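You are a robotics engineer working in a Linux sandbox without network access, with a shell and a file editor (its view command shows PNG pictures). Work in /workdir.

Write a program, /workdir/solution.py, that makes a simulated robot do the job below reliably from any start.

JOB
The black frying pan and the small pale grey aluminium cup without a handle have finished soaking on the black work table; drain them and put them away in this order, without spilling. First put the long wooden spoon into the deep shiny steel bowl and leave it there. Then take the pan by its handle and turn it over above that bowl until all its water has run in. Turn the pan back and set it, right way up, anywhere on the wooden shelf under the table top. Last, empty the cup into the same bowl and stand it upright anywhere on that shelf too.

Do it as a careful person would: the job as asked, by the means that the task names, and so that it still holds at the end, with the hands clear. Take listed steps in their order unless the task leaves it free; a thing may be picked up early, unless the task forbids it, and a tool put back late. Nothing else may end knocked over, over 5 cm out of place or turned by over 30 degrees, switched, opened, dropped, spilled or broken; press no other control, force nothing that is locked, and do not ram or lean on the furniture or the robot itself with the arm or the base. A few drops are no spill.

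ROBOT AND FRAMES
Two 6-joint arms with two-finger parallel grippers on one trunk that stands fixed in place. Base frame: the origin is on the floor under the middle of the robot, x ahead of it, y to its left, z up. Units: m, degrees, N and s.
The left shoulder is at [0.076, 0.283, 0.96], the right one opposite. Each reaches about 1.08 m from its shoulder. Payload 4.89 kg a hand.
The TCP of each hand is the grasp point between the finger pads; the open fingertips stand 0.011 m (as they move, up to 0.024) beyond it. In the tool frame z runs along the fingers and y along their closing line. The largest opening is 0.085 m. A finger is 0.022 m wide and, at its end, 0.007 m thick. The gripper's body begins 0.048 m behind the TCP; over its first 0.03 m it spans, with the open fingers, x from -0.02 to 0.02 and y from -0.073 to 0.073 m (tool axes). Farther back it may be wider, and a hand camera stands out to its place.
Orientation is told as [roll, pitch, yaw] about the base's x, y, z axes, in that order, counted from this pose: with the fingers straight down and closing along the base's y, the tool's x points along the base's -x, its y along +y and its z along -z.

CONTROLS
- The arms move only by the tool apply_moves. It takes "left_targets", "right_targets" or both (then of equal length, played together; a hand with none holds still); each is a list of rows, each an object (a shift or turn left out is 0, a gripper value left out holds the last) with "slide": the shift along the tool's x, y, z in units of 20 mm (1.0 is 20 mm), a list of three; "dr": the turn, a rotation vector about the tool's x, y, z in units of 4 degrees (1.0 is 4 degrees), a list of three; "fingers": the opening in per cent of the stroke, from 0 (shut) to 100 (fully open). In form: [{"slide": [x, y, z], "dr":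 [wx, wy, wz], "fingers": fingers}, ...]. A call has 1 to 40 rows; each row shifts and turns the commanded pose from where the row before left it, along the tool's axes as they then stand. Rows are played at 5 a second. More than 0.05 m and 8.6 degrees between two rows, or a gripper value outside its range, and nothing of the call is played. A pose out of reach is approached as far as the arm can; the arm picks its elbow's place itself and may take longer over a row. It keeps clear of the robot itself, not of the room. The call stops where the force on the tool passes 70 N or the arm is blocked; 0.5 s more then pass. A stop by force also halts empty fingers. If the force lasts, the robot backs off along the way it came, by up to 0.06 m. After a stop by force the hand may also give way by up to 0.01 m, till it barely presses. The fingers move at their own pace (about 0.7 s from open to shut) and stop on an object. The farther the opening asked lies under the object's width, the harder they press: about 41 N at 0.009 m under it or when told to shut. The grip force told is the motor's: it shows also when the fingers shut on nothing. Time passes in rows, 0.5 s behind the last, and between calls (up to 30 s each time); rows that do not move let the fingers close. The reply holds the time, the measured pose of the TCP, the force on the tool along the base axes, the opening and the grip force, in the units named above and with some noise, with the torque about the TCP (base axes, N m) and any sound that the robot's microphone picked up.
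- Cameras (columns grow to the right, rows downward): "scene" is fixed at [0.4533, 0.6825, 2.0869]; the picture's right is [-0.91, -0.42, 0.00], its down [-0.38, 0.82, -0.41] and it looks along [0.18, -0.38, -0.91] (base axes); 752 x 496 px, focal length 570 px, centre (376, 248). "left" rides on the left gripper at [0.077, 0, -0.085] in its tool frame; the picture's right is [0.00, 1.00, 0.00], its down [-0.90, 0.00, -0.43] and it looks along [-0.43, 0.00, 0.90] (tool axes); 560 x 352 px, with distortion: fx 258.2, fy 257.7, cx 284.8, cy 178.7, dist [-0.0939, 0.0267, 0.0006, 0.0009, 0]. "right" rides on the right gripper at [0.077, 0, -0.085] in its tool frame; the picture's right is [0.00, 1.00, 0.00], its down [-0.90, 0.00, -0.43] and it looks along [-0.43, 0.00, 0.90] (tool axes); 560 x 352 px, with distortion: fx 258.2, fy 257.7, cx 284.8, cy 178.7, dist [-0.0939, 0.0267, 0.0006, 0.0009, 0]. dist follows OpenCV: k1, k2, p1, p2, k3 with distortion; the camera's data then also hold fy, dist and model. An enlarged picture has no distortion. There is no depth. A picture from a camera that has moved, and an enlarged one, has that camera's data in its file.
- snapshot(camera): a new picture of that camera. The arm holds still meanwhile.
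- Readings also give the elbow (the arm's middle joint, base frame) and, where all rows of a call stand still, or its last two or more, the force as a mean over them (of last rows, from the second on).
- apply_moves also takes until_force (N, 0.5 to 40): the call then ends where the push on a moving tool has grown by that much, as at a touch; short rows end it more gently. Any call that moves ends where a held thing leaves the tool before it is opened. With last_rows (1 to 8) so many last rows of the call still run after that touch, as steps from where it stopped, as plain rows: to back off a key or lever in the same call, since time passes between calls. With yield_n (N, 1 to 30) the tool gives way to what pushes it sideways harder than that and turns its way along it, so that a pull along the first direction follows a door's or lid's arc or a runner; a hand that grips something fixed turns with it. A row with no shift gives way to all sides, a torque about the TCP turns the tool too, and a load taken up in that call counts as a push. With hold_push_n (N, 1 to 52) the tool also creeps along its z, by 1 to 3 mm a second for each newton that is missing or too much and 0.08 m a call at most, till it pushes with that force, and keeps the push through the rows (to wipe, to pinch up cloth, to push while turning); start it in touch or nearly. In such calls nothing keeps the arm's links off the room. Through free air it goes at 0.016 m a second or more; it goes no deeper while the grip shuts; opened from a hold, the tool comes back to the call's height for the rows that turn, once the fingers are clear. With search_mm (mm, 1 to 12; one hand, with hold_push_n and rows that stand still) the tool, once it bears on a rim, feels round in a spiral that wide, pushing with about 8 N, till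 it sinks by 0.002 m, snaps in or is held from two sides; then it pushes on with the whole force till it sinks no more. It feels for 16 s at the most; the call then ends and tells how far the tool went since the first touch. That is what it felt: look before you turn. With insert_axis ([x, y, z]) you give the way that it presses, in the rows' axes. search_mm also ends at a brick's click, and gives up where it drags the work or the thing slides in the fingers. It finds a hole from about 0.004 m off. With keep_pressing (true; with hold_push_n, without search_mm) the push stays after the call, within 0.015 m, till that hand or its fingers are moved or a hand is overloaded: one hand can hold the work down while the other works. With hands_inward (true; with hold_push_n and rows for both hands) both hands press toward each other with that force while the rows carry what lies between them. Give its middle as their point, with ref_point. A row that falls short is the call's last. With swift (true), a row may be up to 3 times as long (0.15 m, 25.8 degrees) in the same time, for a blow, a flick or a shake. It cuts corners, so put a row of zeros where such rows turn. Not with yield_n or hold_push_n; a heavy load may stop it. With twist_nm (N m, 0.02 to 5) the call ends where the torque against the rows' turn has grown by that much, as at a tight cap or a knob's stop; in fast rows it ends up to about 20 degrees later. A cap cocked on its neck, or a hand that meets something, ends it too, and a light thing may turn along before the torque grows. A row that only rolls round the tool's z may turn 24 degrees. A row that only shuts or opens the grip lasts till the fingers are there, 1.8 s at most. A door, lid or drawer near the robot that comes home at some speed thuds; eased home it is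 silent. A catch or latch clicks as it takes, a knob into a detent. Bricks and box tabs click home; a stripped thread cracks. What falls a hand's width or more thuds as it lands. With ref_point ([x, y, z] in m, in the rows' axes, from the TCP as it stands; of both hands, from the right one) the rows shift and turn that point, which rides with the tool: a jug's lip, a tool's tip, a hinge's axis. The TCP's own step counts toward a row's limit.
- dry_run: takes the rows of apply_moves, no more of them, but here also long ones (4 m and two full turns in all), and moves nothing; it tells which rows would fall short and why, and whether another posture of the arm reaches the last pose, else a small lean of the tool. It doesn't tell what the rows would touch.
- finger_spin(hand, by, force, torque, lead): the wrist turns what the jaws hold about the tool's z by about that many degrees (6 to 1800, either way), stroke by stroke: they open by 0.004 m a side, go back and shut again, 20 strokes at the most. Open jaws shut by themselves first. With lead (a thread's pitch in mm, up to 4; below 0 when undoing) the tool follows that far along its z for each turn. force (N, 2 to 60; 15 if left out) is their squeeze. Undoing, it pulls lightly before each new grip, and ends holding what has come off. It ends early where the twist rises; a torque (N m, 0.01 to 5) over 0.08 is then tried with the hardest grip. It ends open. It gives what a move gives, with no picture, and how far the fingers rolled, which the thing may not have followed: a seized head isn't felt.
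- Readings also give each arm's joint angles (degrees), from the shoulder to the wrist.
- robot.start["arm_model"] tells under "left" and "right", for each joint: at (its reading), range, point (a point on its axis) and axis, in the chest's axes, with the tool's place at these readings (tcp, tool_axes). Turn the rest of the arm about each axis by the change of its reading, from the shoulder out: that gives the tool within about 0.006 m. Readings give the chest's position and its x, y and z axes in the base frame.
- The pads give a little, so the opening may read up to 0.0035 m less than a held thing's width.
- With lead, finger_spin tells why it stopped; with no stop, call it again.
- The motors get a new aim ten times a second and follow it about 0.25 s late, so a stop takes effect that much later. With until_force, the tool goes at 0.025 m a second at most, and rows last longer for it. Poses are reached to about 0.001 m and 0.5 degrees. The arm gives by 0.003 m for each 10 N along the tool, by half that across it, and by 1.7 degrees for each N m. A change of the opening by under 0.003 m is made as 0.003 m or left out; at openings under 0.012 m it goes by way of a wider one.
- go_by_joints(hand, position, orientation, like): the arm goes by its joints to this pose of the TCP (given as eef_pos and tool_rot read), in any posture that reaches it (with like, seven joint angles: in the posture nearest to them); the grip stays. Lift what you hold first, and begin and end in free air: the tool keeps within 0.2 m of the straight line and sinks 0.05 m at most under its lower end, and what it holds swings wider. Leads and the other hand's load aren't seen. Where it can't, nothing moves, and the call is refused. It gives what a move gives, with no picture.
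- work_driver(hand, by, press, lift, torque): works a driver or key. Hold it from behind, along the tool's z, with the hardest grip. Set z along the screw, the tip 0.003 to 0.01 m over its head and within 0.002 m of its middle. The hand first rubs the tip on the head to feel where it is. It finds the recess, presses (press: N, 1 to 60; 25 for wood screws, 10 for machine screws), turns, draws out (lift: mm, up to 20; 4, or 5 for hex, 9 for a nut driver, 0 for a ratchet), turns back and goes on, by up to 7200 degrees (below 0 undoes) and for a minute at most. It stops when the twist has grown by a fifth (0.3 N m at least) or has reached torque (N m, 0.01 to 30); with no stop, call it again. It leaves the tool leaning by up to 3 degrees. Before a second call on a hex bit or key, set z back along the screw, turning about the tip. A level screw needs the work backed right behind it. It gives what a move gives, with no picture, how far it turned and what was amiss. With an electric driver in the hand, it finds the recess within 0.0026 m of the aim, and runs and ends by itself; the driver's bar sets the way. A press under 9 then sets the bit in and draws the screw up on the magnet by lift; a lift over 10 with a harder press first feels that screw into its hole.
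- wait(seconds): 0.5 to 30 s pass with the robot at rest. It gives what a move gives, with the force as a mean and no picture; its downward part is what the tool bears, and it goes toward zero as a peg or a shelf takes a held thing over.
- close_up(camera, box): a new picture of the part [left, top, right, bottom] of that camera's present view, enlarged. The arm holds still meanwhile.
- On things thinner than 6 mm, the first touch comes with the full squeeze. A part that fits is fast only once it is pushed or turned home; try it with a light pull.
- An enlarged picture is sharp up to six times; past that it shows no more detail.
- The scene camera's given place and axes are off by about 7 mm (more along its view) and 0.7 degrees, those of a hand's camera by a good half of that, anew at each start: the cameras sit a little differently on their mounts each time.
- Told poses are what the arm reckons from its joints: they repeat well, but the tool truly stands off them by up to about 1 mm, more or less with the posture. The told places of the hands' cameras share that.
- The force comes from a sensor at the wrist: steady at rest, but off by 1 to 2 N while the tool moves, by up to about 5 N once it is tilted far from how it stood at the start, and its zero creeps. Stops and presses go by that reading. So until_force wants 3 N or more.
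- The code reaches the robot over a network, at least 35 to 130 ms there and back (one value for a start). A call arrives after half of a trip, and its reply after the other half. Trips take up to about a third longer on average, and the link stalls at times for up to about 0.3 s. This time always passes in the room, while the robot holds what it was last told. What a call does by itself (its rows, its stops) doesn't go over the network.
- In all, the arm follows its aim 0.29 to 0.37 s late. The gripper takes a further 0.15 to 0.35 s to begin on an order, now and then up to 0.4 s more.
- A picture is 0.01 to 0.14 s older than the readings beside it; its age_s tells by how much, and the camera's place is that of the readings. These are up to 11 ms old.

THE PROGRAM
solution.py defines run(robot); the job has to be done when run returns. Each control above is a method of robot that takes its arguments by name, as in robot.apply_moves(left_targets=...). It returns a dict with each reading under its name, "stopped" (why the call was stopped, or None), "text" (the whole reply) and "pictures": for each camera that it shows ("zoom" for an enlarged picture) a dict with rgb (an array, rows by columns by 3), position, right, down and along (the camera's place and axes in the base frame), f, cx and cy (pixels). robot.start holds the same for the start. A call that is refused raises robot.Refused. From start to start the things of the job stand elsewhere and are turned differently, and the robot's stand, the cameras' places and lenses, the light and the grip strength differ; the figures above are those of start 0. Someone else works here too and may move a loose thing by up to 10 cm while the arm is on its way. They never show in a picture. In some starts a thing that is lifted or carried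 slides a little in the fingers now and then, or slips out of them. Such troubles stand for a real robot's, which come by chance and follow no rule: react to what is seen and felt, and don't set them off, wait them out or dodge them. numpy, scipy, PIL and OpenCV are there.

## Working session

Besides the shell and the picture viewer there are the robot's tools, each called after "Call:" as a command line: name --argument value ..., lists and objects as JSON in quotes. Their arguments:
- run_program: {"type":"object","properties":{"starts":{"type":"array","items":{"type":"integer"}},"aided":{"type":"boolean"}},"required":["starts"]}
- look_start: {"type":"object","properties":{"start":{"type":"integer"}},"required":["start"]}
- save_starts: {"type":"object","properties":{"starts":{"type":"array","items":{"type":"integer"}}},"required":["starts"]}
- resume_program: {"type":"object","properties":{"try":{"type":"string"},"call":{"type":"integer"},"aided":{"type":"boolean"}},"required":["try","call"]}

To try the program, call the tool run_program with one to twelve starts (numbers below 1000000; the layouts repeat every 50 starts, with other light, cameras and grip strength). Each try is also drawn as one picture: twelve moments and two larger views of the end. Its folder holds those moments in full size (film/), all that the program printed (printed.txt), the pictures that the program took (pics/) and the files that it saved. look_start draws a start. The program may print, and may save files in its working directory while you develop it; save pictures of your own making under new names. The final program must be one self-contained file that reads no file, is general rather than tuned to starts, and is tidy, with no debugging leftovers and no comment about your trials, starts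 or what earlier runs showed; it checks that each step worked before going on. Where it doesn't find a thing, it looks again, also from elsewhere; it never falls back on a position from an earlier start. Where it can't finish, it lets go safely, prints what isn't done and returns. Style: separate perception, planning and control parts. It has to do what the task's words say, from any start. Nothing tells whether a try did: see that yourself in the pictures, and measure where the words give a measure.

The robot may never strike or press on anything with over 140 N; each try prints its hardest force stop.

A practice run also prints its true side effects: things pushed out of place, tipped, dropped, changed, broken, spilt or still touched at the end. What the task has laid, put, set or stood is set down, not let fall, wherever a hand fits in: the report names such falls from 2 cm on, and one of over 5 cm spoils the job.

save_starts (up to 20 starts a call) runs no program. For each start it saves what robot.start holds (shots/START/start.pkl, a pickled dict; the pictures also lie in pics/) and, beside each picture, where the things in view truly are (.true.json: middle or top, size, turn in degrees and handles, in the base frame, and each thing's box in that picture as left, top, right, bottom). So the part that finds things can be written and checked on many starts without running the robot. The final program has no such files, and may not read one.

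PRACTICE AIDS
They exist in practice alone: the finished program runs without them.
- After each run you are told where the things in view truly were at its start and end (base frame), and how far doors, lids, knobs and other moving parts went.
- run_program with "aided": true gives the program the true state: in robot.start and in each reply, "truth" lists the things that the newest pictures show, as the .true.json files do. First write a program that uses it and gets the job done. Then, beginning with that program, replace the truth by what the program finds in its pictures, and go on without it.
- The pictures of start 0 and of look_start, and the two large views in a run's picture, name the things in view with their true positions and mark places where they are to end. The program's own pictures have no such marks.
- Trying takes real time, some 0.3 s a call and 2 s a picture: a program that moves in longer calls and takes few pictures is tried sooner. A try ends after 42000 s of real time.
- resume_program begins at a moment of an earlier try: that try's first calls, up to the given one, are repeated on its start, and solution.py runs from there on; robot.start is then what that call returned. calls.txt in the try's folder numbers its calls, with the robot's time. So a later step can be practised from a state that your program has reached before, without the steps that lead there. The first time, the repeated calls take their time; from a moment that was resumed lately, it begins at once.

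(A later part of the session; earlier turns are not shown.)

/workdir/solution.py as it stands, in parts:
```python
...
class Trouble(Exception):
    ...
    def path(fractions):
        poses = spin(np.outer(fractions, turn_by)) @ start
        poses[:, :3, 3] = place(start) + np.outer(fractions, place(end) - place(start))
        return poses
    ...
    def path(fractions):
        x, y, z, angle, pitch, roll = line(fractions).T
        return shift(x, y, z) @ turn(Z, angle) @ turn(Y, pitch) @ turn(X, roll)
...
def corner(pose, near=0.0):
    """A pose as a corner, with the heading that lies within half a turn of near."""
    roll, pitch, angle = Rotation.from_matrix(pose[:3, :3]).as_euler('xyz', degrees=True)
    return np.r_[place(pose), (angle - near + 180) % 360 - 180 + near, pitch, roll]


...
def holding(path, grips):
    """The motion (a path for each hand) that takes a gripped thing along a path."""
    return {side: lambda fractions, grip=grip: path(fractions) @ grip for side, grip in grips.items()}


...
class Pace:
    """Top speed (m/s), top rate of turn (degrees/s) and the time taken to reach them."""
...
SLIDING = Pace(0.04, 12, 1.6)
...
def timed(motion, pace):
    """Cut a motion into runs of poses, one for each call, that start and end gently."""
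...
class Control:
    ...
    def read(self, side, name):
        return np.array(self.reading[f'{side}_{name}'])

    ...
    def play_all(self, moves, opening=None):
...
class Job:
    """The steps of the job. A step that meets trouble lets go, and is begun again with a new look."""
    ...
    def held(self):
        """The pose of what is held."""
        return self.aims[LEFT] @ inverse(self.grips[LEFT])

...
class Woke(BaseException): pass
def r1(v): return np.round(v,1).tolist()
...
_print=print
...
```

View /workdir/v/a.jpg

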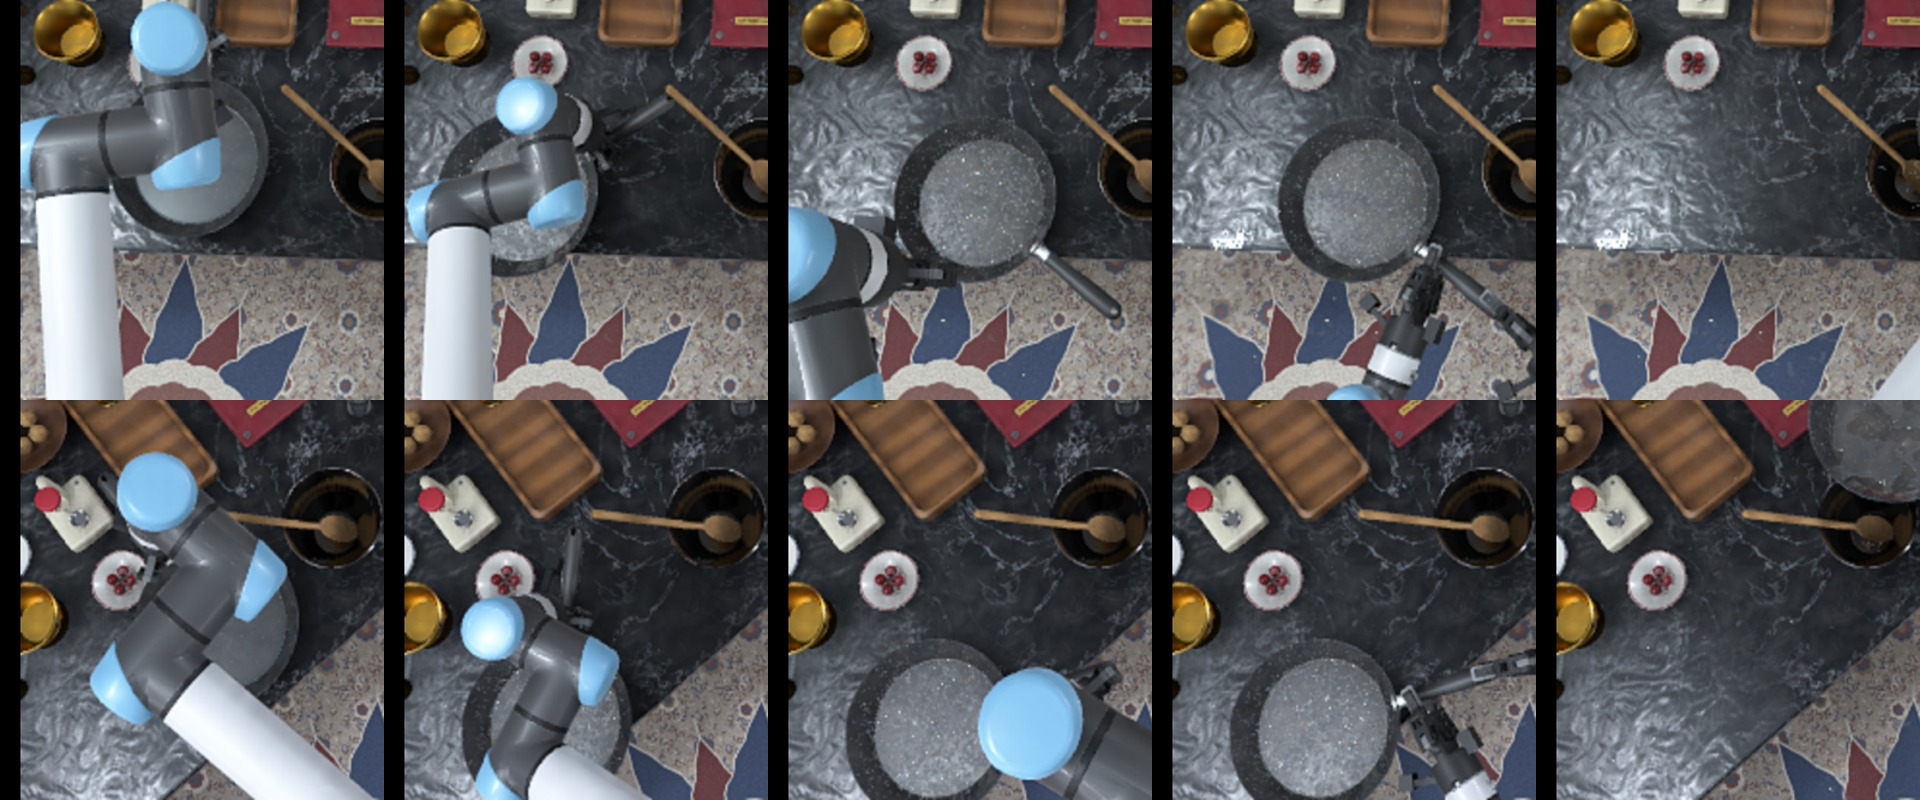

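View /workdir/v/b.jpg

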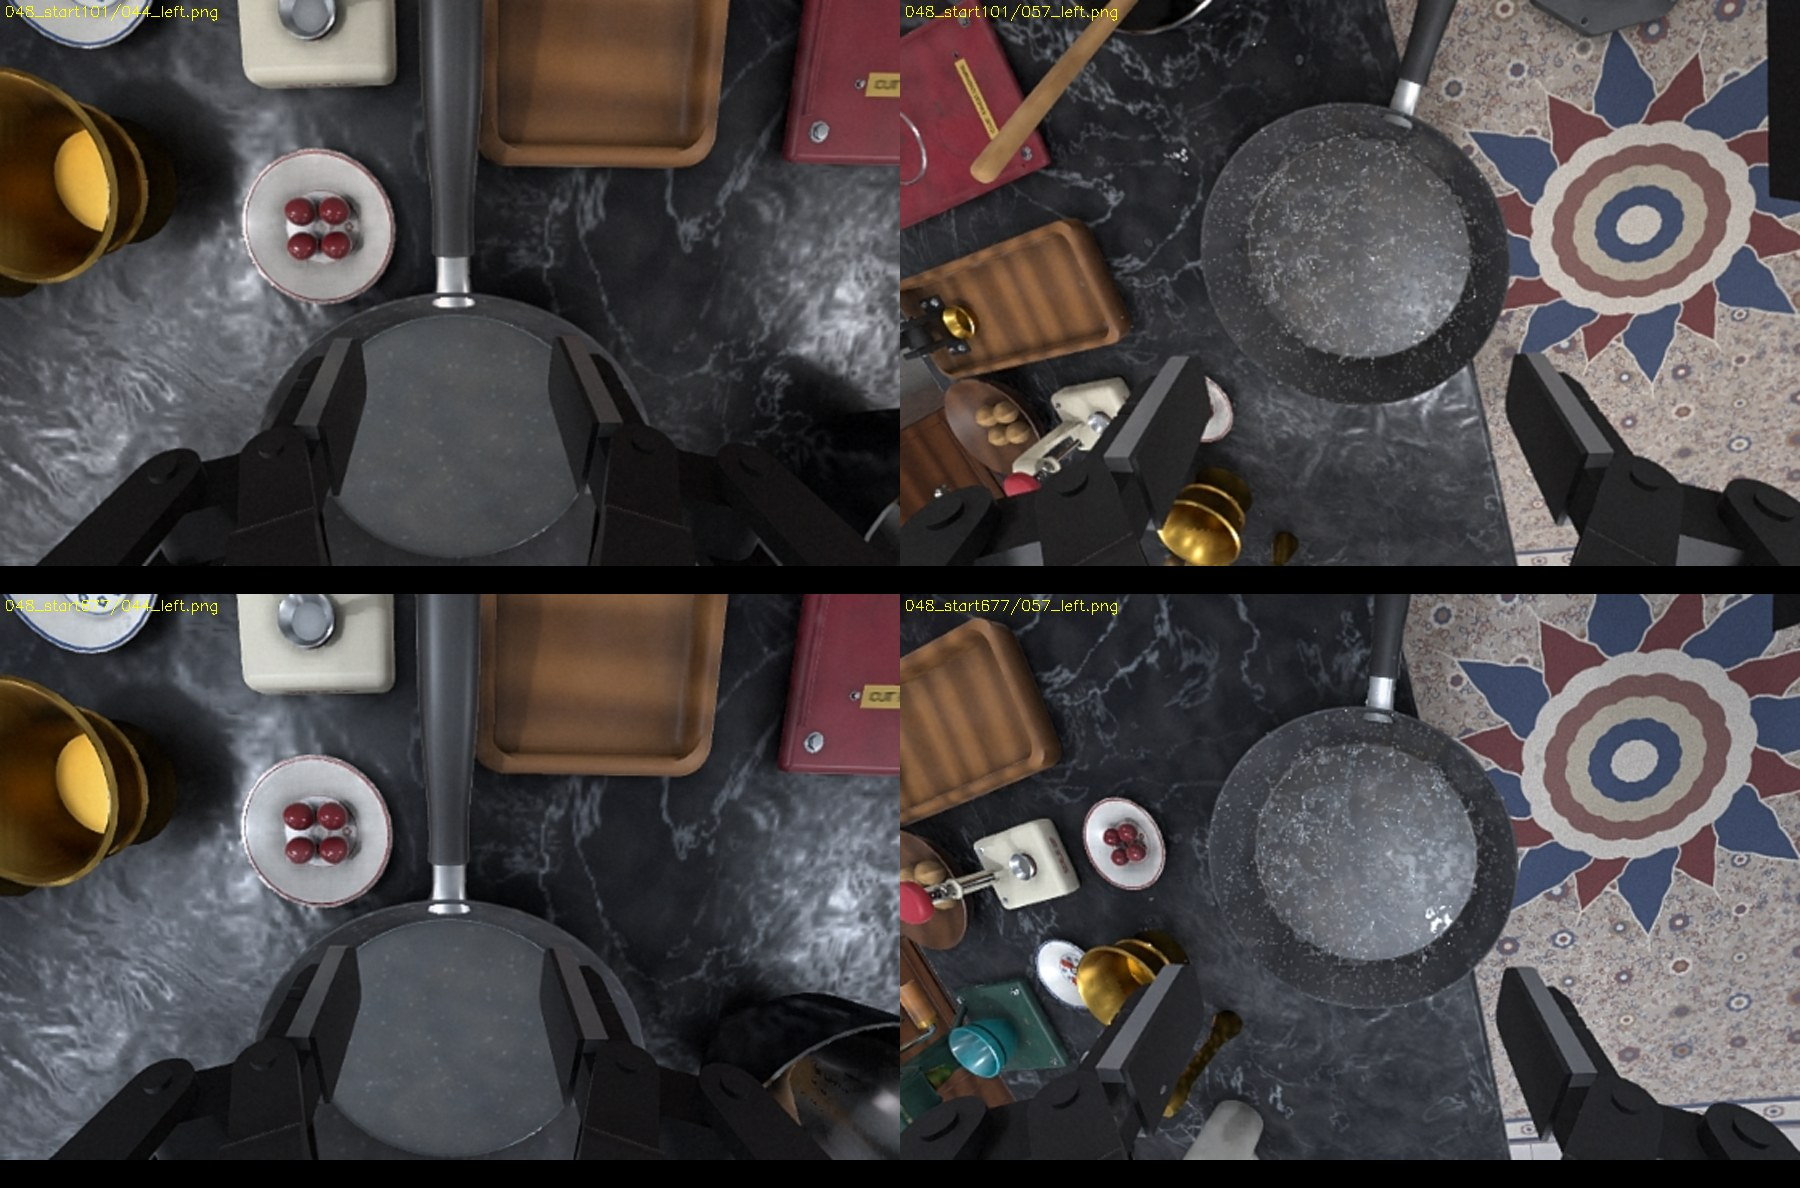

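```bash
cd /workdir; cat build.sh; cat dev/replay.py dev/resume.py; ls dev; ls runs/048_start101/pics/*.json | head -3; cat runs/048_start101/pics/044_left.json; grep -n "def handle_point" -A6 src/a_head.py; grep -n "^PAN\b\|^PAN =" -A4 src/a_head.py
```

```text
#!/bin/bash
# build.sh final | build.sh dev 'extra python'
cd /workdir; S="src/a_head.py src/b_perception.py src/c_model.py src/d_plan.py src/e_control.py src/f_job.py"
if [ "$1" = final ]; then cat $S | grep -v '\.fit = ' > solution.py; else cat $S dev/base.py <(echo) dev/trace.py <(echo "$2") > solution.py; fi
python3 -m py_compile solution.py
"""Replays a run's pictures through the real perception with the kinematic mock: gives the plans of that run."""
import sys; a=sys.argv[1:]; __name__='x'
exec(open('/workdir/dev/mock.py').read().split('def visible(views')[0])
from PIL import Image
def pic(path):
    j=json.load(open(path[:-4]+'.json')); j={k:(np.array(v) if isinstance(v,list) else v) for k,v in j.items()}
    j['rgb']=np.array(Image.open(path).convert('RGB')); return j
class Stop(BaseException): pass
class Replay(Mock):
    def __init__(s,run):
        k=int(run.split('start')[-1]); super().__init__(k%50,'n'); s.files=[f for f in sorted(glob.glob(run+'/pics/*.png')) if '/000_' not in f]
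        s.start=dict(s.start); s.start['pictures']={c:pic(f'{run}/pics/000_{c}.png') for c in('scene','left','right')}
    def next(s,name):
        f=s.files.pop(0); assert name in f,(name,f); s.n+=1; return {'pictures':{name:pic(f)}}
    def snapshot(s,camera): return s.next(camera)
    def close_up(s,camera,box): return s.next('zoom')
def pairs(P,moves):
    L={}; J={}
    for d in BOTH:
        J[d]=P.arms[d].joints(moves[d]); L[d]=P.arms[d].links(J[d],moves[d])
    R={(x,y):sphere_gap(L[LEFT][x],L[RIGHT][y]) for x in L[LEFT] for y in L[RIGHT]}
    for k,v in R.items():
        if v.min()<0.08 and k!=('hand','hand'): print('  L',k[0],'R',k[1],(v*1000).round().astype(int))
    for k,v in P.room.margins(moves).items():
        if v.min()<0.06 and k[1] in('joints','itself','stand'): print('  ',k,(v*1000).round().astype(int))
    return J
_f=Planner.pan_to_shelf
def f(s,grips,start):
    r=_f(s,grips,start); runs=timed(holding(r,grips),CARRYING); print([len(x[LEFT]) for x in runs],'edge',s.edge,s.shelf.front,s.shelf.right)
    moves={d:np.concatenate([x[d] for x in runs])[1::2] for d in BOTH}; J=pairs(s,moves)
    if len(a)==1: print(np.c_[[corner(p@inverse(grips[LEFT]),240) for p in moves[LEFT]]*np.array([1000,1000,1000,1,1,1]),J[LEFT],J[RIGHT]].round().astype(int))
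    print('fastest joint/row',[np.abs(np.diff(J[d],axis=0)).max(0).round(0)/2 for d in BOTH])
    pickle.dump((s.edge,s.shelf.__dict__,runs,start),open('/tmp/route_%s.pkl'%r_.split('start')[-1],'wb'))
    raise Stop
Planner.pan_to_shelf=f
for r_ in a:
    print(r_); M=Replay(r_)
    try: run(M)
    except Stop: pass
def txt(r): return [l for l in r['text'].split('\n') if l.strip() and not l.startswith(('left_','right_','chest','t:','left joints allow','right joints allow'))]
def rows_of(start,poses): return [{'slide':(a/0.02).tolist(),'dr':(b/4).tolist()} for a,b in zip(*steps(np.concatenate([[start],poses])))]
def resumed(robot):
    global W
    W=Watch(robot,False); S=pickle.load(open(f'/workdir/dev/state_{start_number()}.pkl','rb')); N={'pan':PAN,'bowl':BOWL,'cup':CUP,'spoon':SPOON}
    W.start['pictures']={'scene':S['scene']}; J=Job(W); P=J.planner; C=J.control
    J.cameras.errors=S['errors']; J.spoon_heading=S['spoon_heading']; P.edge=S['edge']; P.shelf=Shelf(**S['shelf']); J.room.add_table(P.edge); J.room.add_shelf(P.shelf)
    for k,v in S['places'].items(): J.note(N[k],v)
    J.scene_places={N[k]:v for k,v in S['scene_places'].items()}
    P.arms[LEFT].flipped=True; C.loaded=BOTH; J.load=PAN; J.hold=PAN_HOLD; J.engaged={d:HANDLE_OPENING for d in BOTH}
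    pan=C.aims[LEFT]@inverse(PAN_GRIPS[LEFT]); J.grips={d:inverse(pan)@C.aims[d] for d in BOTH}
    return J,P,C
def state(J,look=True):
    C=J.control
    for d in BOTH: print('  ',d,'F',r1(C.read(d,'wrist_force')),'T',C.read(d,'wrist_torque').round(2).tolist(),f"o{C.read(d,'opening')*1000:.1f} g{C.read(d,'grasp_force'):.0f}",C.read(d,'joint angles').round().astype(int).tolist(),'off aim',np.round(difference(C.aims[d],C.pose(d)),4))
    if look:
        for d in BOTH: W.snapshot(camera=d)
        t=W.truth.get('pan')
        if t:
            print('  ',brief(t)); pts=np.array([t['centre'],*t['handles']])
            for d in BOTH: print('   in',d,((carry_points(PAN_GRIPS[d]@inverse(C.pose(d)),pts)-[[0.088,0,-0.005],[0.247,0,0.016]])*1000).round().astype(int).tolist())
base.py
cmd_71.pkl
collect.py
data.py
dry_21.pkl
dry_71.pkl
dry_out.pkl
dry_paths.pkl
dryfit.py
dryfit2.py
e1.py
e10.py
e11.py
e12.py
e13.py
e14.py
e15.py
e16.py
e17.py
e2.py
e3.py
e4.py
e5.py
e6.py
e7.py
e8.py
e9.py
ed.py
kin.py
lib0.py
load.py
mkdry.py
mkstate.py
mock.py
offl.py
plan0.py
replay.py
replay60.py
resume.py
slide60.pkl
state_53.pkl
state_71.pkl
trace.py
two.py
x1.py
x10.py
x11.py
x12.py
x13.py
x14.py
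x15.py
x16.py
x17.py
x18.py
x2.py
x3.py
x4.py
x5.py
x6.py
x7.py
x8.py
x9.py
runs/048_start101/pics/000_left.json
runs/048_start101/pics/000_right.json
runs/048_start101/pics/000_scene.json
{"position": [0.9366, 0.4988, 1.2228], "right": [0.0017, -1.0, 0.0004], "down": [-0.9683, -0.0016, 0.25], "along": [-0.25, -0.0007, -0.9683], "f": 258.2, "cx": 284.8, "cy": 178.7, "fy": 257.7, "dist": [-0.0939, 0.0267, 0.0006, 0.0009, 0], "model": "radial", "age_s": 0.026}102:def handle_point(reach):
103-    """Point on the handle's axis at this distance from the pan's middle, in the pan's frame."""
104-    return np.array([reach, 0, 0.003 + (reach - 0.185) * np.tan(np.radians(HANDLE_SLOPE))])
105-
106-
107-def steps(poses):
108-    """Shifts and rotation vectors (degrees) from each pose to the next, in the axes of the former."""
37:PAN = Vessel('pan', 0.140, 0.100, 0.048)
38-BOWL = Vessel('bowl', 0.085, 0.035, 0.101)
39-CUP = Vessel('cup', 0.042, 0.020, 0.080)
40-
41-
```

```bash
cd /workdir; for d in runs/048_* runs/047_*; do echo "$d $(grep -B1 -A3 'take l F.* o2[0-9]\.' $d/full.txt | grep -v find_vessel | grep -v pan_pour| head -3 | cut -c1-150 | tr '\n' ' ')"; done; ls runs | grep start60
```

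```text
runs/048_start101    t=76 #38 take l F[0.2, 0.3, 0.6] o24.4 g37   #39 apply t=84.9 real=269/9.4 | l F[-1.8, -0.4, 0.6] T[0.01, -0.32, 0.41] o24.4     t=94 #40 carry l F[0.2, 1.2, 0.4] o24.4 g36 
runs/048_start152    t=73 #38 take l F[0.3, -0.1, 0.8] o24.0 g20    t=94 #41 carry l F[0.2, 3.2, -0.7] o29.3 g20 -- 
runs/048_start204    t=78 #38 take l F[1.5, 0.3, -0.1] o24.4 g25    t=101 #41 carry l F[-1.1, 2.9, 0.0] o23.9 g25 
runs/048_start255    t=81 #38 take l F[0.4, 0.9, -0.2] o24.4 g25    t=101 #41 carry l F[-1.3, 1.2, 0.3] o23.9 g25 
runs/048_start308    t=77 #38 take l F[-0.1, -0.9, 1.6] o24.1 g41    t=96 #40 carry l F[-0.5, 1.2, 0.6] o24.1 g40 
runs/048_start359    t=76 #38 take l F[0.7, 0.3, 0.5] o24.4 g24    t=94 #40 carry l F[-0.1, 0.4, -0.4] o28.1 g24 -- 
runs/048_start412    t=75 #39 take l F[-0.4, -0.1, 0.8] o24.5 g42    t=97 #42 carry l F[0.2, 1.5, -0.7] o24.1 g42 
runs/048_start469    t=77 #38 take l F[0.6, -1.0, -0.3] o24.5 g43    t=93 #40 carry l F[-0.4, 1.0, 0.5] o24.5 g43 
runs/048_start525    t=76 #39 take l F[-1.2, -0.2, 0.4] o24.0 g34    t=93 #41 carry l F[0.0, -0.5, 0.7] o24.0 g34 
runs/048_start586    t=76 #38 take l F[-1.3, 0.7, 0.3] o24.2 g41    t=93 #40 carry l F[-1.8, 0.6, -0.3] o24.6 g41 
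runs/048_start634    t=76 #38 take l F[0.2, -1.2, -0.2] o24.3 g42    t=97 #41 carry l F[-1.5, 1.1, -0.2] o24.0 g42 
runs/048_start677    t=76 #38 take l F[0.5, 0.6, 0.8] o24.5 g42   #39 apply t=84.6 real=168/8.7 | l F[-0.5, 0.6, -0.5] T[-0.27, 0.06, 0.37] o24.5     t=93 #40 carry l F[-1.3, 2.6, 0.1] o24.5 g42 
runs/047_start16    t=82 #41 take l F[0.6, -0.1, 0.5] o24.3 g27 | in hand [[2, 0, 0], [2, -4, 0]] tilt0 foot0.928    t=104 #45 carry l F[-1.2, 0.7, 0.2] o24.3 g27 | in hand [[7, -4, 0], [7, 5, 0]] tilt0 foot0.928 
runs/047_start32    t=88 #41 take l F[-0.2, 0.9, -0.1] o23.9 g40 | in hand [[1, -1, 0], [2, -2, 0]] tilt0 foot0.928    t=110 #45 carry l F[-2.5, 1.1, -0.7] o23.9 g40 | in hand [[4, -2, 0], [4, 3, 0]] tilt0 foot0.928 
runs/047_start53    t=83 #41 take l F[0.1, -0.3, 0.7] o24.4 g34 | in hand [[1, 1, 0], [1, 0, 0]] tilt0 foot0.928    t=105 #45 carry l F[-0.3, 0.9, -2.6] o24.4 g34 | in hand [[5, -5, 0], [5, 4, 1]] tilt0 foot0.928 
runs/047_start60    t=91 #47 take l F[-0.1, 1.8, 0.7] o24.5 g43 | in hand [[3, 0, 0], [3, -1, 0]] tilt0 foot0.928    t=109 #50 carry l F[-1.3, 1.3, -0.2] o24.5 g43 | in hand [[3, -3, 0], [4, 3, 1]] tilt0 foot0.928 
runs/047_start71    t=78 #42 take l F[1.2, -0.3, 0.4] o23.9 g42 | in hand [[1, 0, 0], [1, -1, 0]] tilt0 foot0.928    t=96 #45 carry l F[-1.2, 1.4, 0.4] o23.9 g42 | in hand [[1, -4, 0], [2, 2, 0]] tilt0 foot0.928 
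runs/047_start79    t=79 #41 take l F[0.2, 0.0, 0.9] o23.9 g25 | in hand [[2, 0, 0], [2, -2, 0]] tilt0 foot0.928    t=96 #44 carry l F[-0.3, 2.7, -0.4] o24.3 g25 | in hand [[2, -4, 0], [3, 3, 0]] tilt0 foot0.928 
027_start60
028_start60
039_start60
040_start60
041_start60
042_start60
043_start60
044_start60
047_start60
```

```bash
cd /workdir; cat dev/replay60.py; for r in 039 040 041 042 043 044; do echo "== $r"; tail -n 14 runs/${r}_start60/solution.py | cut -c1-220; echo "--"; tail -n 8 runs/${r}_start60/printed.txt | cut -c1-200; tail -n 4 runs/${r}_start60/calls.txt; done; sed -n 36,44p runs/027_start60/calls.txt
```

```text
import sys; __name__='x'
src=open('/workdir/dev/mock.py').read().split('def visible(views')[0].replace('/workdir/src/','/tmp/src_027/')
exec(src)
exec('from PIL import Image'+open('/workdir/dev/replay.py').read().split('from PIL import Image')[1].split('def pairs')[0])
_carry=Job.carry
def carry(s,path,pace):
    if pace is SLIDING:
        runs=timed(holding(path,s.grips),pace); print([len(r[LEFT]) for r in runs], place(s.aims[LEFT]), [corner(r[LEFT][-1]@FINGERS_DOWN) for r in runs])
        pickle.dump((runs,s.aims[LEFT],s.grips[LEFT]),open('/workdir/dev/slide60.pkl','wb'))
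        P=np.concatenate([r[LEFT] for r in runs])@inverse(s.grips[LEFT])
        print(np.array([corner(p,-70)[[0,1,3]]*[1000,1000,1] for p in P[::3]]).round(1))
        raise Stop
    _carry(s,path,pace)
Job.carry=carry
M=Replay('runs/027_start60')
try: run(M)
except Stop: pass
== 039
        if t:
            print('  ',brief(t)); pts=np.array([t['centre'],*t['handles']])
            for d in BOTH: print('   in',d,((carry_points(PAN_GRIPS[d]@inverse(C.pose(d)),pts)-[[0.088,0,-0.005],[0.247,0,0.016]])*1000).round().astype(int).tolist())
def run(robot):
    global W
    W=Watch(robot,False); W.verbose=('left',)
    s=robot.start; print({k:s[k] for k in s if k.startswith('left_') or k=='t'})
    def look():
        W.snapshot(camera='left'); print(brief(W.truth['pan']), {k:v for k,v in W.truth['pan'].items() if k not in('centre','handles','yaw','tilt','foot_top_z','box')})
    look()
    W.apply_moves(left_targets=[{'fingers':0}])
    look()
    W.wait(seconds=2)
    look()
--
{'t': 68.1, 'left_eef_pos': [0.9067, 0.4992, 0.9789], 'left_tool_rot': [0.0, 10.8, -179.4], 'left_wrist_force': [-0.1, 0.4, 0.6], 'left_wrist_torque': [-0.07, 0.01, 0.01], 'left_opening': 0.0552, 'lef
pan c[0.818, 0.5, 0.971] yaw0.0 tilt0 z[0.928, 1.014] h[[0.977, 0.5, 0.992]] {'name': 'frying pan', 'size': [0.456, 0.28, 0.086]}
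  #2 apply t=69.8 real=3/1.7 | l F[-0.1, 0.6, 0.9] T[0.13, 0.0, 0.11] o24.5 
pan c[0.818, 0.499, 0.971] yaw0.0 tilt0 z[0.928, 1.014] h[[0.977, 0.499, 0.992]] {'name': 'frying pan', 'size': [0.456, 0.28, 0.086]}
  #4 wait t=72.6 real=6/2.8 | l F[0.2, -0.1, 0.6] T[0.21, -0.02, 0.0] o24.5 
pan c[0.818, 0.499, 0.971] yaw0.0 tilt0 z[0.928, 1.014] h[[0.977, 0.499, 0.992]] {'name': 'frying pan', 'size': [0.456, 0.28, 0.086]}
37 69.8 s apply_moves
38 70.0 s snapshot
39 72.6 s wait
40 72.7 s snapshot
== 040
        for d in BOTH: W.snapshot(camera=d)
        t=W.truth.get('pan')
        if t:
            print('  ',brief(t)); pts=np.array([t['centre'],*t['handles']])
            for d in BOTH: print('   in',d,((carry_points(PAN_GRIPS[d]@inverse(C.pose(d)),pts)-[[0.088,0,-0.005],[0.247,0,0.016]])*1000).round().astype(int).tolist())
def run(robot):
    global W
    W=Watch(robot,False); W.verbose=('left',)
    s=robot.start; print({k:s[k] for k in s if k.startswith('left_') or k=='t'})
    def look():
        W.snapshot(camera='left'); print(brief(W.truth['pan']))
    look()
    W.wait(seconds=1)
    W.close_up(camera='scene',box=[150,100,450,300])
--
{'t': 78.9, 'left_eef_pos': [0.7592, 0.4052, 0.9779], 'left_tool_rot': [0.1, 11.0, 122.9], 'left_wrist_force': [-2.0, -0.5, -0.6], 'left_wrist_torque': [-0.08, -0.15, 0.39], 'left_opening': 0.0245, 'l
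pan c[0.709, 0.477, 0.971] yaw-55.0 tilt0 z[0.928, 1.015] h[[0.8, 0.347, 0.993]]
  #2 wait t=80.9 real=322/2.0 | l F[0.2, -0.6, -0.4] T[-0.3, -0.02, 0.15] o24.5 
37 78.9 s apply_moves
38 79.2 s snapshot
39 80.9 s wait
40 81.0 s close_up
== 041
        if t:
            print('  ',brief(t)); pts=np.array([t['centre'],*t['handles']])
            for d in BOTH: print('   in',d,((carry_points(PAN_GRIPS[d]@inverse(C.pose(d)),pts)-[[0.088,0,-0.005],[0.247,0,0.016]])*1000).round().astype(int).tolist())
def run(robot):
    global W
    W=Watch(robot,True); W.verbose=('left',); C=Control(W)
    runs,start,grip=pickle.load(open('/workdir/dev/slide60.pkl','rb')); poses=runs[0]['left']
    rows=rows_of(start,poses)
    def scaled(r,k): return {n:(np.array(v)*k).tolist() for n,v in r.items()}
    try:
        W.apply_moves(left_targets=rows[:K]+[scaled(rows[K+i],k) for i,k in enumerate((0.9,0.7,0.45,0.2,0.05))])
    except Woke: print('woke')
    W.snapshot(camera='left'); print(brief(W.truth['pan']))
K=9
--
  #1 apply t=74.6 real=13/4.4 | l F[-0.4, -0.3, -1.7] T[-0.14, 0.07, 0.29] o24.5 
pan c[0.763, 0.503, 0.971] yaw-1.0 tilt0 z[0.928, 1.015] h[[0.922, 0.499, 0.993]]
35 68.1 s apply_moves
36 70.2 s apply_moves
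37 74.6 s apply_moves
38 74.7 s snapshot
== 042
        if t:
            print('  ',brief(t)); pts=np.array([t['centre'],*t['handles']])
            for d in BOTH: print('   in',d,((carry_points(PAN_GRIPS[d]@inverse(C.pose(d)),pts)-[[0.088,0,-0.005],[0.247,0,0.016]])*1000).round().astype(int).tolist())
def run(robot):
    global W
    W=Watch(robot,True); W.verbose=('left',); C=Control(W)
    runs,start,grip=pickle.load(open('/workdir/dev/slide60.pkl','rb')); poses=runs[0]['left']
    rows=rows_of(start,poses)
    def scaled(r,k): return {n:(np.array(v)*k).tolist() for n,v in r.items()}
    try:
        W.apply_moves(left_targets=rows[:K]+[scaled(rows[K+i],k) for i,k in enumerate((0.9,0.7,0.45,0.2,0.05))])
    except Woke: print('woke')
    W.snapshot(camera='left'); print(brief(W.truth['pan']))
K=20
--
  #1 apply t=76.8 real=19/6.6 | l F[-2.1, 0.4, -1.7] T[-0.24, -0.25, 0.19] o24.5 
pan c[0.742, 0.496, 0.972] yaw-25.0 tilt0 z[0.928, 1.017] h[[0.887, 0.428, 0.994]]
35 68.1 s apply_moves
36 70.2 s apply_moves
37 76.8 s apply_moves
38 76.9 s snapshot
== 043
        if t:
            print('  ',brief(t)); pts=np.array([t['centre'],*t['handles']])
            for d in BOTH: print('   in',d,((carry_points(PAN_GRIPS[d]@inverse(C.pose(d)),pts)-[[0.088,0,-0.005],[0.247,0,0.016]])*1000).round().astype(int).tolist())
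def run(robot):
    global W
    W=Watch(robot,True); W.verbose=('left',); C=Control(W)
    runs,start,grip=pickle.load(open('/workdir/dev/slide60.pkl','rb')); poses=runs[0]['left']
    rows=rows_of(start,poses)
    def scaled(r,k): return {n:(np.array(v)*k).tolist() for n,v in r.items()}
    try:
        W.apply_moves(left_targets=rows[:K]+[scaled(rows[K+i],k) for i,k in enumerate((0.9,0.7,0.45,0.2,0.05)) if K+i<len(rows)])
    except Woke: print('woke')
    W.snapshot(camera='left'); print(brief(W.truth['pan']))
K=39
--
  File "<frozen runpy>", line 203, in _run_module_as_main
  File "<frozen runpy>", line 88, in _run_code
  File "solution.py", line 1787, in run
    W.snapshot(camera='left'); print(brief(W.truth['pan']))
                                           ~~~~~~~^^^^^^^
KeyError: 'pan'
35 68.1 s apply_moves
36 70.2 s apply_moves
37 78.7 s apply_moves
38 78.9 s snapshot
== 044
def run(robot):
    print(robot.start['text'])
--
right_wrist_torque: [-0.27, -0.02, -0.08]
right_opening: 0.0852
right_grasp_force: 0.1
right_joint angles: [-6.2, 16.8, 0.0, 37.2, 59.1, 60.8, -79.8]
right_elbow: [0.1828, -0.4258, 1.3671]
left joints allow a turn about the tool's z of: [280.0, -60.0]
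chest position: [-0.0, -0.0, 0.96]
chest axes: [[1.0, 0.0, -0.0001], [0.0, 1.0, 0.0], [0.0001, 0.0, 1.0]]
34 64.8 s apply_moves
35 68.1 s apply_moves
36 70.2 s apply_moves
37 78.9 s apply_moves
36 70.2 s apply_moves
37 78.9 s apply_moves
38 88.5 s apply_moves
39 90.6 s apply_moves
40 93.5 s apply_moves
41 95.8 s apply_moves
42 96.0 s snapshot
43 96.2 s snapshot
44 96.4 s snapshot
```

```bash
cd /workdir; head -3 runs/043_start60/printed.txt | cut -c1-200; cat > dev/s1.py <<'E'
_carry0=Job.carry
def _carry(s,path,pace):
    if pace is not SLIDING: return _carry0(s,path,pace)
    W.guard=False
    for v,w in PACES:
        for name,p in (('forth',path),('back',lambda f:path(1-np.asarray(f)))):
            out=[]
            for moves in timed(holding(p,s.grips),Pace(v,w,1.6)):
                t0=time.time(); t=W.t; s.control.play_all(moves); real=time.time()-t0
                c=corner(s.held(),-70); out.append(f"{real:.0f}/{W.t-t:.0f}")
                if real>25+9*(W.t-t):
                    _print(v,name,*out,'WOKE before',np.round(c[[0,1,3]],3),'F',r1(s.control.read(LEFT,'wrist_force')),flush=True); raise Woke()
            _print(v,name,*out,f"o{s.control.read(LEFT,'opening')*1000:.1f} g{s.control.read(LEFT,'grasp_force'):.0f}",flush=True)
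    raise Woke()
Job.carry=_carry
QUIET=True
E
./build.sh dev "$(cat dev/s1.py)
PACES=((0.03,9),(0.04,12),(0.055,16),(0.075,22),(0.1,30))"; tail -3 solution.py
```

```text
  #1 apply t=78.7 real=26/8.5 | l F[-1.1, -0.5, -0.7] T[-0.04, 0.07, 0.44] o24.5 
Traceback (most recent call last):
Job.carry=_carry
QUIET=True
PACES=((0.03,9),(0.04,12),(0.055,16),(0.075,22),(0.1,30))
```

Call:
run_program --starts '[101,677,60,308,412,586]' --aided true

```text
start 101: the program ran to its end; ended at 161 s after 52 calls; force stops 0; side effects: frying pan is still touched; picture: runs/049_start101/film.png
truly, at the start (base frame, m): wooden spoon middle [0.731, 0.5, 0.984], turned -90.0 degrees; deep steel bowl middle [0.708, 0.163, 0.978], turned -46.0 degrees; frying pan middle [0.818, 0.5, 0.971], turned 0.0 degrees; aluminium cup middle [0.748, -0.147, 0.968], turned -124.0 degrees
truly, at the end (base frame, m): wooden spoon middle [0.751, 0.223, 1.035], turned -123.0 degrees; deep steel bowl middle [0.708, 0.164, 0.978], turned -48.0 degrees; frying pan middle [0.816, 0.504, 0.972], turned -1.0 degrees; aluminium cup middle [0.748, -0.147, 0.968], turned -124.0 degrees; sour cherry middle [0.917, 0.578, 0.942], turned -90.0 degrees; sour cherry middle [0.894, 0.578, 0.942], turned -90.0 degrees; saucer middle [0.905, 0.59, 0.937], turned -90.0 degrees; sour cherry middle [0.917, 0.601, 0.942], turned -90.0 degrees; sour cherry middle [0.894, 0.601, 0.942], turned -90.0 degrees; cherry stoner middle [1.05, 0.58, 0.991], turned -90.0 degrees; cherry stoner plunger middle [1.03, 0.58, 1.071], slid to -0.0 (shut 0.0, open 0.022); nutcracker middle [1.115, 0.41, 0.96], turned -90.0 degrees; brass mortar middle [0.94, 0.74, 0.964], turned -90.0 degrees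; pinch of saffron middle [1.075, 0.717, 0.937], turned -90.0 degrees; saucer middle [1.075, 0.73, 0.937], turned -90.0 degrees; pinch of saffron middle [1.075, 0.741, 0.937], turned -90.0 degrees
truly, parts that move: cherry stoner plunger slides from 0 (shut) to 22 (open) mm: -0 at the start, -0 to -0 on the way, -0 at the end; press lever turns from 0 (shut) to 62 (open) degrees: 0 at the start, 0 to 0 on the way, 0 at the end; nutcracker lever turns from 0 (shut) to 80 (open) degrees: 0 at the start, 0 to 0 on the way, 0 at the end
0.03 forth 25/10 20/8 21/8 o24.4 g37
0.03 back 19/8 22/8 22/8 o24.4 g37
0.04 forth 19/9 15/9 o24.4 g37
0.04 back 15/9 211/9 WOKE before [0.727 0.5   0.727] F [-2.7, 1.3, 0.3]
real 574 sim 161

start 677: the program ran to its end; ended at 127 s after 49 calls; force stops 0; side effects: frying pan is still touched; picture: runs/049_start677/film.png
truly, at the start (base frame, m): wooden spoon middle [0.731, 0.5, 0.984], turned -90.0 degrees; deep steel bowl middle [0.727, 0.243, 0.978], turned -87.0 degrees; frying pan middle [0.818, 0.5, 0.971], turned 0.0 degrees; aluminium cup middle [0.754, -0.02, 0.968], turned 15.0 degrees
truly, at the end (base frame, m): wooden spoon middle [0.763, 0.307, 1.034], turned -119.0 degrees; deep steel bowl middle [0.727, 0.244, 0.978], turned -86.0 degrees; frying pan middle [0.718, 0.601, 0.971], turned -47.0 degrees; aluminium cup middle [0.754, -0.02, 0.968], turned 15.0 degrees; sour cherry middle [0.894, 0.578, 0.942], turned -90.0 degrees; sour cherry middle [0.894, 0.601, 0.942], turned -90.0 degrees; saucer middle [0.905, 0.59, 0.937], turned -90.0 degrees; sour cherry middle [0.917, 0.578, 0.942], turned -90.0 degrees; sour cherry middle [0.917, 0.601, 0.942], turned -90.0 degrees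; brass mortar middle [0.94, 0.74, 0.964], turned -90.0 degrees; cherry stoner plunger middle [1.03, 0.58, 1.071], slid to -0.0 (shut 0.0, open 0.022); cherry stoner middle [1.05, 0.58, 0.991], turned -90.0 degrees; brass pestle middle [0.875, 0.835, 0.998], turned -90.0 degrees; saucer middle [1.075, 0.73, 0.937], turned -90.0 degrees; nutcracker middle [1.115, 0.41, 0.96], turned -90.0 degrees; walnut middle [1.221, 0.552, 0.947], turned 0.0 degrees
truly, parts that move: cherry stoner plunger slides from 0 (shut) to 22 (open) mm: -0 at the start, -0 to -0 on the way, -0 at the end; press lever turns from 0 (shut) to 62 (open) degrees: 0 at the start, 0 to 0 on the way, 0 at the end; nutcracker lever turns from 0 (shut) to 80 (open) degrees: 0 at the start, 0 to 0 on the way, 0 at the end
0.03 forth 24/8 21/7 21/7 o24.5 g42
0.03 back 18/7 21/7 20/7 o24.1 g42
0.04 forth 191/8 WOKE before [  0.663   0.672 -49.44 ] F [-0.9, 0.1, 0.4]
real 504 sim 127

start 60: the program ran to its end; ended at 189 s after 56 calls; force stops 0; side effects: frying pan is still touched; picture: runs/049_start60/film.png
truly, at the start (base frame, m): wooden spoon middle [0.731, 0.5, 0.984], turned -90.0 degrees; deep steel bowl middle [0.723, 0.116, 0.978], turned -163.0 degrees; frying pan middle [0.818, 0.5, 0.971], turned 0.0 degrees; aluminium cup middle [0.685, -0.183, 0.968], turned 173.0 degrees
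truly, at the end (base frame, m): wooden spoon middle [0.766, 0.18, 1.032], turned -122.0 degrees; deep steel bowl middle [0.726, 0.119, 0.978], turned -164.0 degrees; frying pan middle [0.815, 0.501, 0.972], turned -1.0 degrees; aluminium cup middle [0.685, -0.183, 0.968], turned 173.0 degrees; sour cherry middle [0.916, 0.578, 0.942], turned -90.0 degrees; sour cherry middle [0.893, 0.578, 0.942], turned -90.0 degrees; saucer middle [0.905, 0.59, 0.937], turned -90.0 degrees; sour cherry middle [0.916, 0.601, 0.942], turned -90.0 degrees; sour cherry middle [0.893, 0.601, 0.942], turned -90.0 degrees; cherry stoner middle [1.05, 0.58, 0.991], turned -90.0 degrees; cherry stoner plunger middle [1.03, 0.58, 1.071], slid to -0.0 (shut 0.0, open 0.022); nutcracker middle [1.115, 0.41, 0.96], turned -90.0 degrees; brass mortar middle [0.94, 0.74, 0.964], turned -90.0 degrees; pinch of saffron middle [1.075, 0.718, 0.937], turned -90.0 degrees; saucer middle [1.075, 0.73, 0.937], turned -90.0 degrees; walnut middle [1.221, 0.553, 0.947], turned 0.0 degrees
truly, parts that move: cherry stoner plunger slides from 0 (shut) to 22 (open) mm: -0 at the start, -0 to -0 on the way, -0 at the end; press lever turns from 0 (shut) to 62 (open) degrees: 0 at the start, 0 to 0 on the way, 0 at the end; nutcracker lever turns from 0 (shut) to 80 (open) degrees: 0 at the start, 0 to 0 on the way, 0 at the end
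0.03 forth 22/9 21/8 20/8 o24.5 g43
0.03 back 24/9 21/8 18/8 o24.5 g42
0.04 forth 14/8 14/8 o24.5 g43
0.04 back 15/8 22/8 o24.0 g43
0.055 forth 18/7 13/7 o24.0 g43
0.055 back 15/7 97/7 WOKE before [0.726 0.499 0.215] F [-1.9, 0.8, -0.3]
real 502 sim 189

start 308: the program ran to its end; ended at 220 s after 61 calls; force stops 0; side effects: frying pan is still touched; picture: runs/049_start308/film.png
truly, at the start (base frame, m): wooden spoon middle [0.731, 0.5, 0.984], turned -90.0 degrees; deep steel bowl middle [0.644, 0.202, 0.978], turned 170.0 degrees; frying pan middle [0.818, 0.5, 0.971], turned 0.0 degrees; aluminium cup middle [0.68, -0.151, 0.968], turned 76.0 degrees
truly, at the end (base frame, m): wooden spoon middle [0.688, 0.259, 1.034], turned -129.0 degrees; deep steel bowl middle [0.644, 0.202, 0.978], turned 170.0 degrees; frying pan middle [0.611, 0.454, 0.971], turned -122.0 degrees; aluminium cup middle [0.68, -0.151, 0.968], turned 76.0 degrees; sour cherry middle [0.894, 0.578, 0.942], turned -90.0 degrees; sour cherry middle [0.894, 0.601, 0.942], turned -90.0 degrees; saucer middle [0.905, 0.59, 0.937], turned -90.0 degrees; sour cherry middle [0.917, 0.578, 0.942], turned -90.0 degrees; sour cherry middle [0.917, 0.601, 0.942], turned -90.0 degrees; tea glass middle [0.88, 0.06, 0.969], turned -90.0 degrees
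truly, parts that move: cherry stoner plunger slides from 0 (shut) to 22 (open) mm: -0 at the start, -0 to -0 on the way, -0 at the end; nutcracker lever turns from 0 (shut) to 80 (open) degrees: 0 at the start, 0 to 0 on the way, 0 at the end
0.03 forth 25/10 20/8 19/8 o24.1 g40
0.03 back 18/8 22/8 22/8 o24.1 g41
0.04 forth 19/9 15/9 o24.1 g41
0.04 back 14/9 13/9 o24.1 g41
0.055 forth 15/7 17/7 o24.1 g41
0.055 back 17/7 13/7 o24.1 g41
0.075 forth 13/6 9/6 o24.1 g41
0.075 back 13/6 12/6 o24.1 g41
0.1 forth 307/7 WOKE before [   0.663    0.528 -124.   ] F [-0.6, 1.4, 0.3]
real 785 sim 220

start 412: the program ran to its end; ended at 233 s after 64 calls; force stops 0; side effects: frying pan is still touched; picture: runs/049_start412/film.png
truly, at the start (base frame, m): wooden spoon middle [0.731, 0.5, 0.984], turned -90.0 degrees; deep steel bowl middle [0.749, 0.22, 0.978], turned -166.0 degrees; frying pan middle [0.818, 0.5, 0.971], turned 0.0 degrees; aluminium cup middle [0.749, -0.188, 0.968], turned 61.0 degrees
truly, at the end (base frame, m): wooden spoon middle [0.79, 0.284, 1.031], turned -124.0 degrees; deep steel bowl middle [0.749, 0.221, 0.978], turned -168.0 degrees; frying pan middle [0.609, 0.402, 0.972], turned -126.0 degrees; aluminium cup middle [0.749, -0.188, 0.968], turned 61.0 degrees; tea glass middle [0.88, 0.06, 0.969], turned -90.0 degrees; sour cherry middle [0.894, 0.578, 0.942], turned -90.0 degrees; sour cherry middle [0.894, 0.601, 0.942], turned -90.0 degrees; saucer middle [0.905, 0.59, 0.937], turned -90.0 degrees; sour cherry middle [0.917, 0.578, 0.942], turned -90.0 degrees
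truly, parts that move: cherry stoner plunger slides from 0 (shut) to 22 (open) mm: -0 at the start, -0 to -0 on the way, -0 at the end; press lever turns from 0 (shut) to 62 (open) degrees: 0 at the start, 0 to 0 on the way, 0 at the end; nutcracker lever turns from 0 (shut) to 80 (open) degrees: 0 at the start, 0 to 0 on the way, 0 at the end
0.03 forth 24/9 25/9 23/9 o24.1 g42
0.03 back 21/9 24/8 23/9 o24.1 g42
0.04 forth 14/7 12/7 11/7 o23.4 g42
0.04 back 11/7 17/7 19/7 o24.1 g42
0.055 forth 17/7 16/8 o24.1 g42
0.055 back 13/8 19/7 o23.4 g41
0.075 forth 11/6 13/6 o24.1 g42
0.075 back 13/6 16/6 o24.1 g42
0.1 forth 317/8 WOKE before [   0.665    0.469 -128.   ] F [-0.8, 1.2, -3.3]
real 844 sim 233

start 586: the program ran to its end; ended at 187 s after 57 calls; force stops 0; side effects: frying pan is still touched; something was spilt; picture: runs/049_start586/film.png
truly, at the start (base frame, m): wooden spoon middle [0.731, 0.5, 0.984], turned -90.0 degrees; deep steel bowl middle [0.643, 0.215, 0.978], turned -96.0 degrees; frying pan middle [0.818, 0.5, 0.971], turned 0.0 degrees; aluminium cup middle [0.809, 0.157, 0.968], turned -164.0 degrees
truly, at the end (base frame, m): wooden spoon middle [0.691, 0.274, 1.034], turned -129.0 degrees; deep steel bowl middle [0.645, 0.217, 0.978], turned -93.0 degrees; frying pan middle [0.622, 0.586, 0.972], turned -114.0 degrees; aluminium cup middle [0.809, 0.157, 0.968], turned -164.0 degrees; sour cherry middle [0.894, 0.578, 0.942], turned -90.0 degrees; sour cherry middle [0.894, 0.601, 0.942], turned -90.0 degrees; saucer middle [0.905, 0.59, 0.937], turned -90.0 degrees; sour cherry middle [0.917, 0.578, 0.942], turned -90.0 degrees; sour cherry middle [0.917, 0.601, 0.942], turned -90.0 degrees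; brass mortar middle [0.94, 0.74, 0.964], turned -90.0 degrees; brass pestle middle [0.875, 0.835, 0.998], turned -90.0 degrees
truly, parts that move: cherry stoner plunger slides from 0 (shut) to 22 (open) mm: -0 at the start, -0 to -0 on the way, -0 at the end; nutcracker lever turns from 0 (shut) to 80 (open) degrees: 0 at the start, 0 to 0 on the way, 0 at the end
0.03 forth 24/9 19/7 19/7 o24.6 g41
0.03 back 18/7 21/7 20/7 o24.2 g41
0.04 forth 19/8 16/8 o24.2 g41
0.04 back 14/8 12/8 o24.2 g41
0.055 forth 13/6 16/6 o24.2 g41
0.055 back 18/7 14/6 o24.2 g41
0.075 forth 309/9 WOKE before [   0.665    0.667 -116.   ] F [-1.7, 0.6, -1.7]
real 739 sim 187
```

```bash
cd /workdir; sed -n 12,36p runs/048_start469/full.txt | cut -c1-220; sed -n 15,32p runs/048_start469/calls.txt; ls runs/048_start469/pics/*.png | sed -n 8,22p; ./build.sh dev "$(cat dev/s1.py)
PACES=((0.018,5.5),(0.018,5.5),(0.027,8),(0.027,8))"
```

```text
   t=17 #11 pan_pour 57 245 285 120
   cpu shelf_spot 2.4
   t=17 #11 choose_pan_grips 0
   t=17 #11 pan_pour 57 245 285 120
   t=25 #13 fit_spoon fit0.60 [ 0.731  0.353  0.989 89.741  1.704 -0.   ] cpu0.0
   t=25 #13 fit_spoon fit0.71 [ 0.729  0.351  0.988 89.535  1.704  0.   ] cpu0.1
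   t=28 #15 fit_spoon fit0.55 [ 0.731  0.356  0.988 89.727  1.704  0.   ] cpu0.0
   t=28 #15 fit_spoon fit0.72 [ 0.73   0.351  0.988 89.549  1.704 -0.   ] cpu0.1
   t=33 #17 take l F[0.6, -0.2, 0.4] o10.7 g42
   t=36 #18 carry l F[0.9, -1.1, -0.2] o10.7 g43
   t=40 #20 find_vessel bowl ['hand'] d0.62 fit0.36 [0.712 0.228 1.029]  cpu0.1
  #21 apply t=42.8 real=8/3.2 | l F[0.5, -0.2, -0.9] T[0.09, 0.04, 0.04] o0.0 stopped in row 11 (left hand): the held thing left the tool; the comma
Trouble: stopped in row 11 (left hand): the held thing left the tool; the commanded pose is now the measured one
   t=47 #24 find_vessel bowl ['hand'] d0.62 fit0.35 [0.711 0.225 1.029]  cpu0.1
   t=49 #27 fit_spoon fit0.50 [  0.684   0.205   0.935  39.488 -39.488  -0.   ] cpu0.2
   t=49 #27 fit_spoon fit0.32 [   0.944    0.608    0.93  -120.468   -2.377    0.   ] cpu1.2
   t=49 #27 put_spoon_into_bowl done
   t=49 #28 find_vessel bowl ['hand'] d0.62 fit0.35 [0.711 0.225 1.029]  cpu0.1
   t=54 #30 find_vessel pan ['hand'] d0.36 fit0.44 [0.728 0.5   0.976]  cpu0.1
   t=54 #31 find_vessel bowl ['hand'] d0.62 fit0.35 [0.711 0.225 1.029]  cpu0.1
   t=54 #32 find_vessel cup ['hand'] d0.51 fit0.50 [0.644 0.054 1.008]  cpu0.1
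   t=54 #32 pan_pour 57 245 285 120
   t=54 #32 choose_pan_grips 0
   t=68 #35 find_vessel pan ['hand'] d0.33 fit0.40 [0.728 0.499 0.976]  cpu0.1
   t=77 #38 take l F[0.6, -1.0, -0.3] o24.5 g43
15 28.2 s snapshot
16 31.7 s apply_moves
17 33.2 s apply_moves
18 35.5 s apply_moves
19 39.6 s apply_moves
20 39.8 s snapshot
21 42.8 s apply_moves
22 44.5 s apply_moves
23 47.0 s apply_moves
24 47.1 s snapshot
25 49.3 s apply_moves
26 49.4 s snapshot
27 49.6 s snapshot
28 51.1 s snapshot
29 53.8 s apply_moves
30 53.9 s snapshot
31 54.1 s snapshot
32 54.4 s snapshot
runs/048_start469/pics/009_right.png
runs/048_start469/pics/012_left.png
runs/048_start469/pics/013_right.png
runs/048_start469/pics/016_left.png
runs/048_start469/pics/018_left.png
runs/048_start469/pics/025_right.png
runs/048_start469/pics/030_right.png
runs/048_start469/pics/032_left.png
runs/048_start469/pics/033_right.png
runs/048_start469/pics/034_right.png
runs/048_start469/pics/037_left.png
runs/048_start469/pics/038_right.png
runs/048_start469/pics/039_right.png
runs/048_start469/pics/044_left.png
runs/048_start469/pics/057_left.png
```

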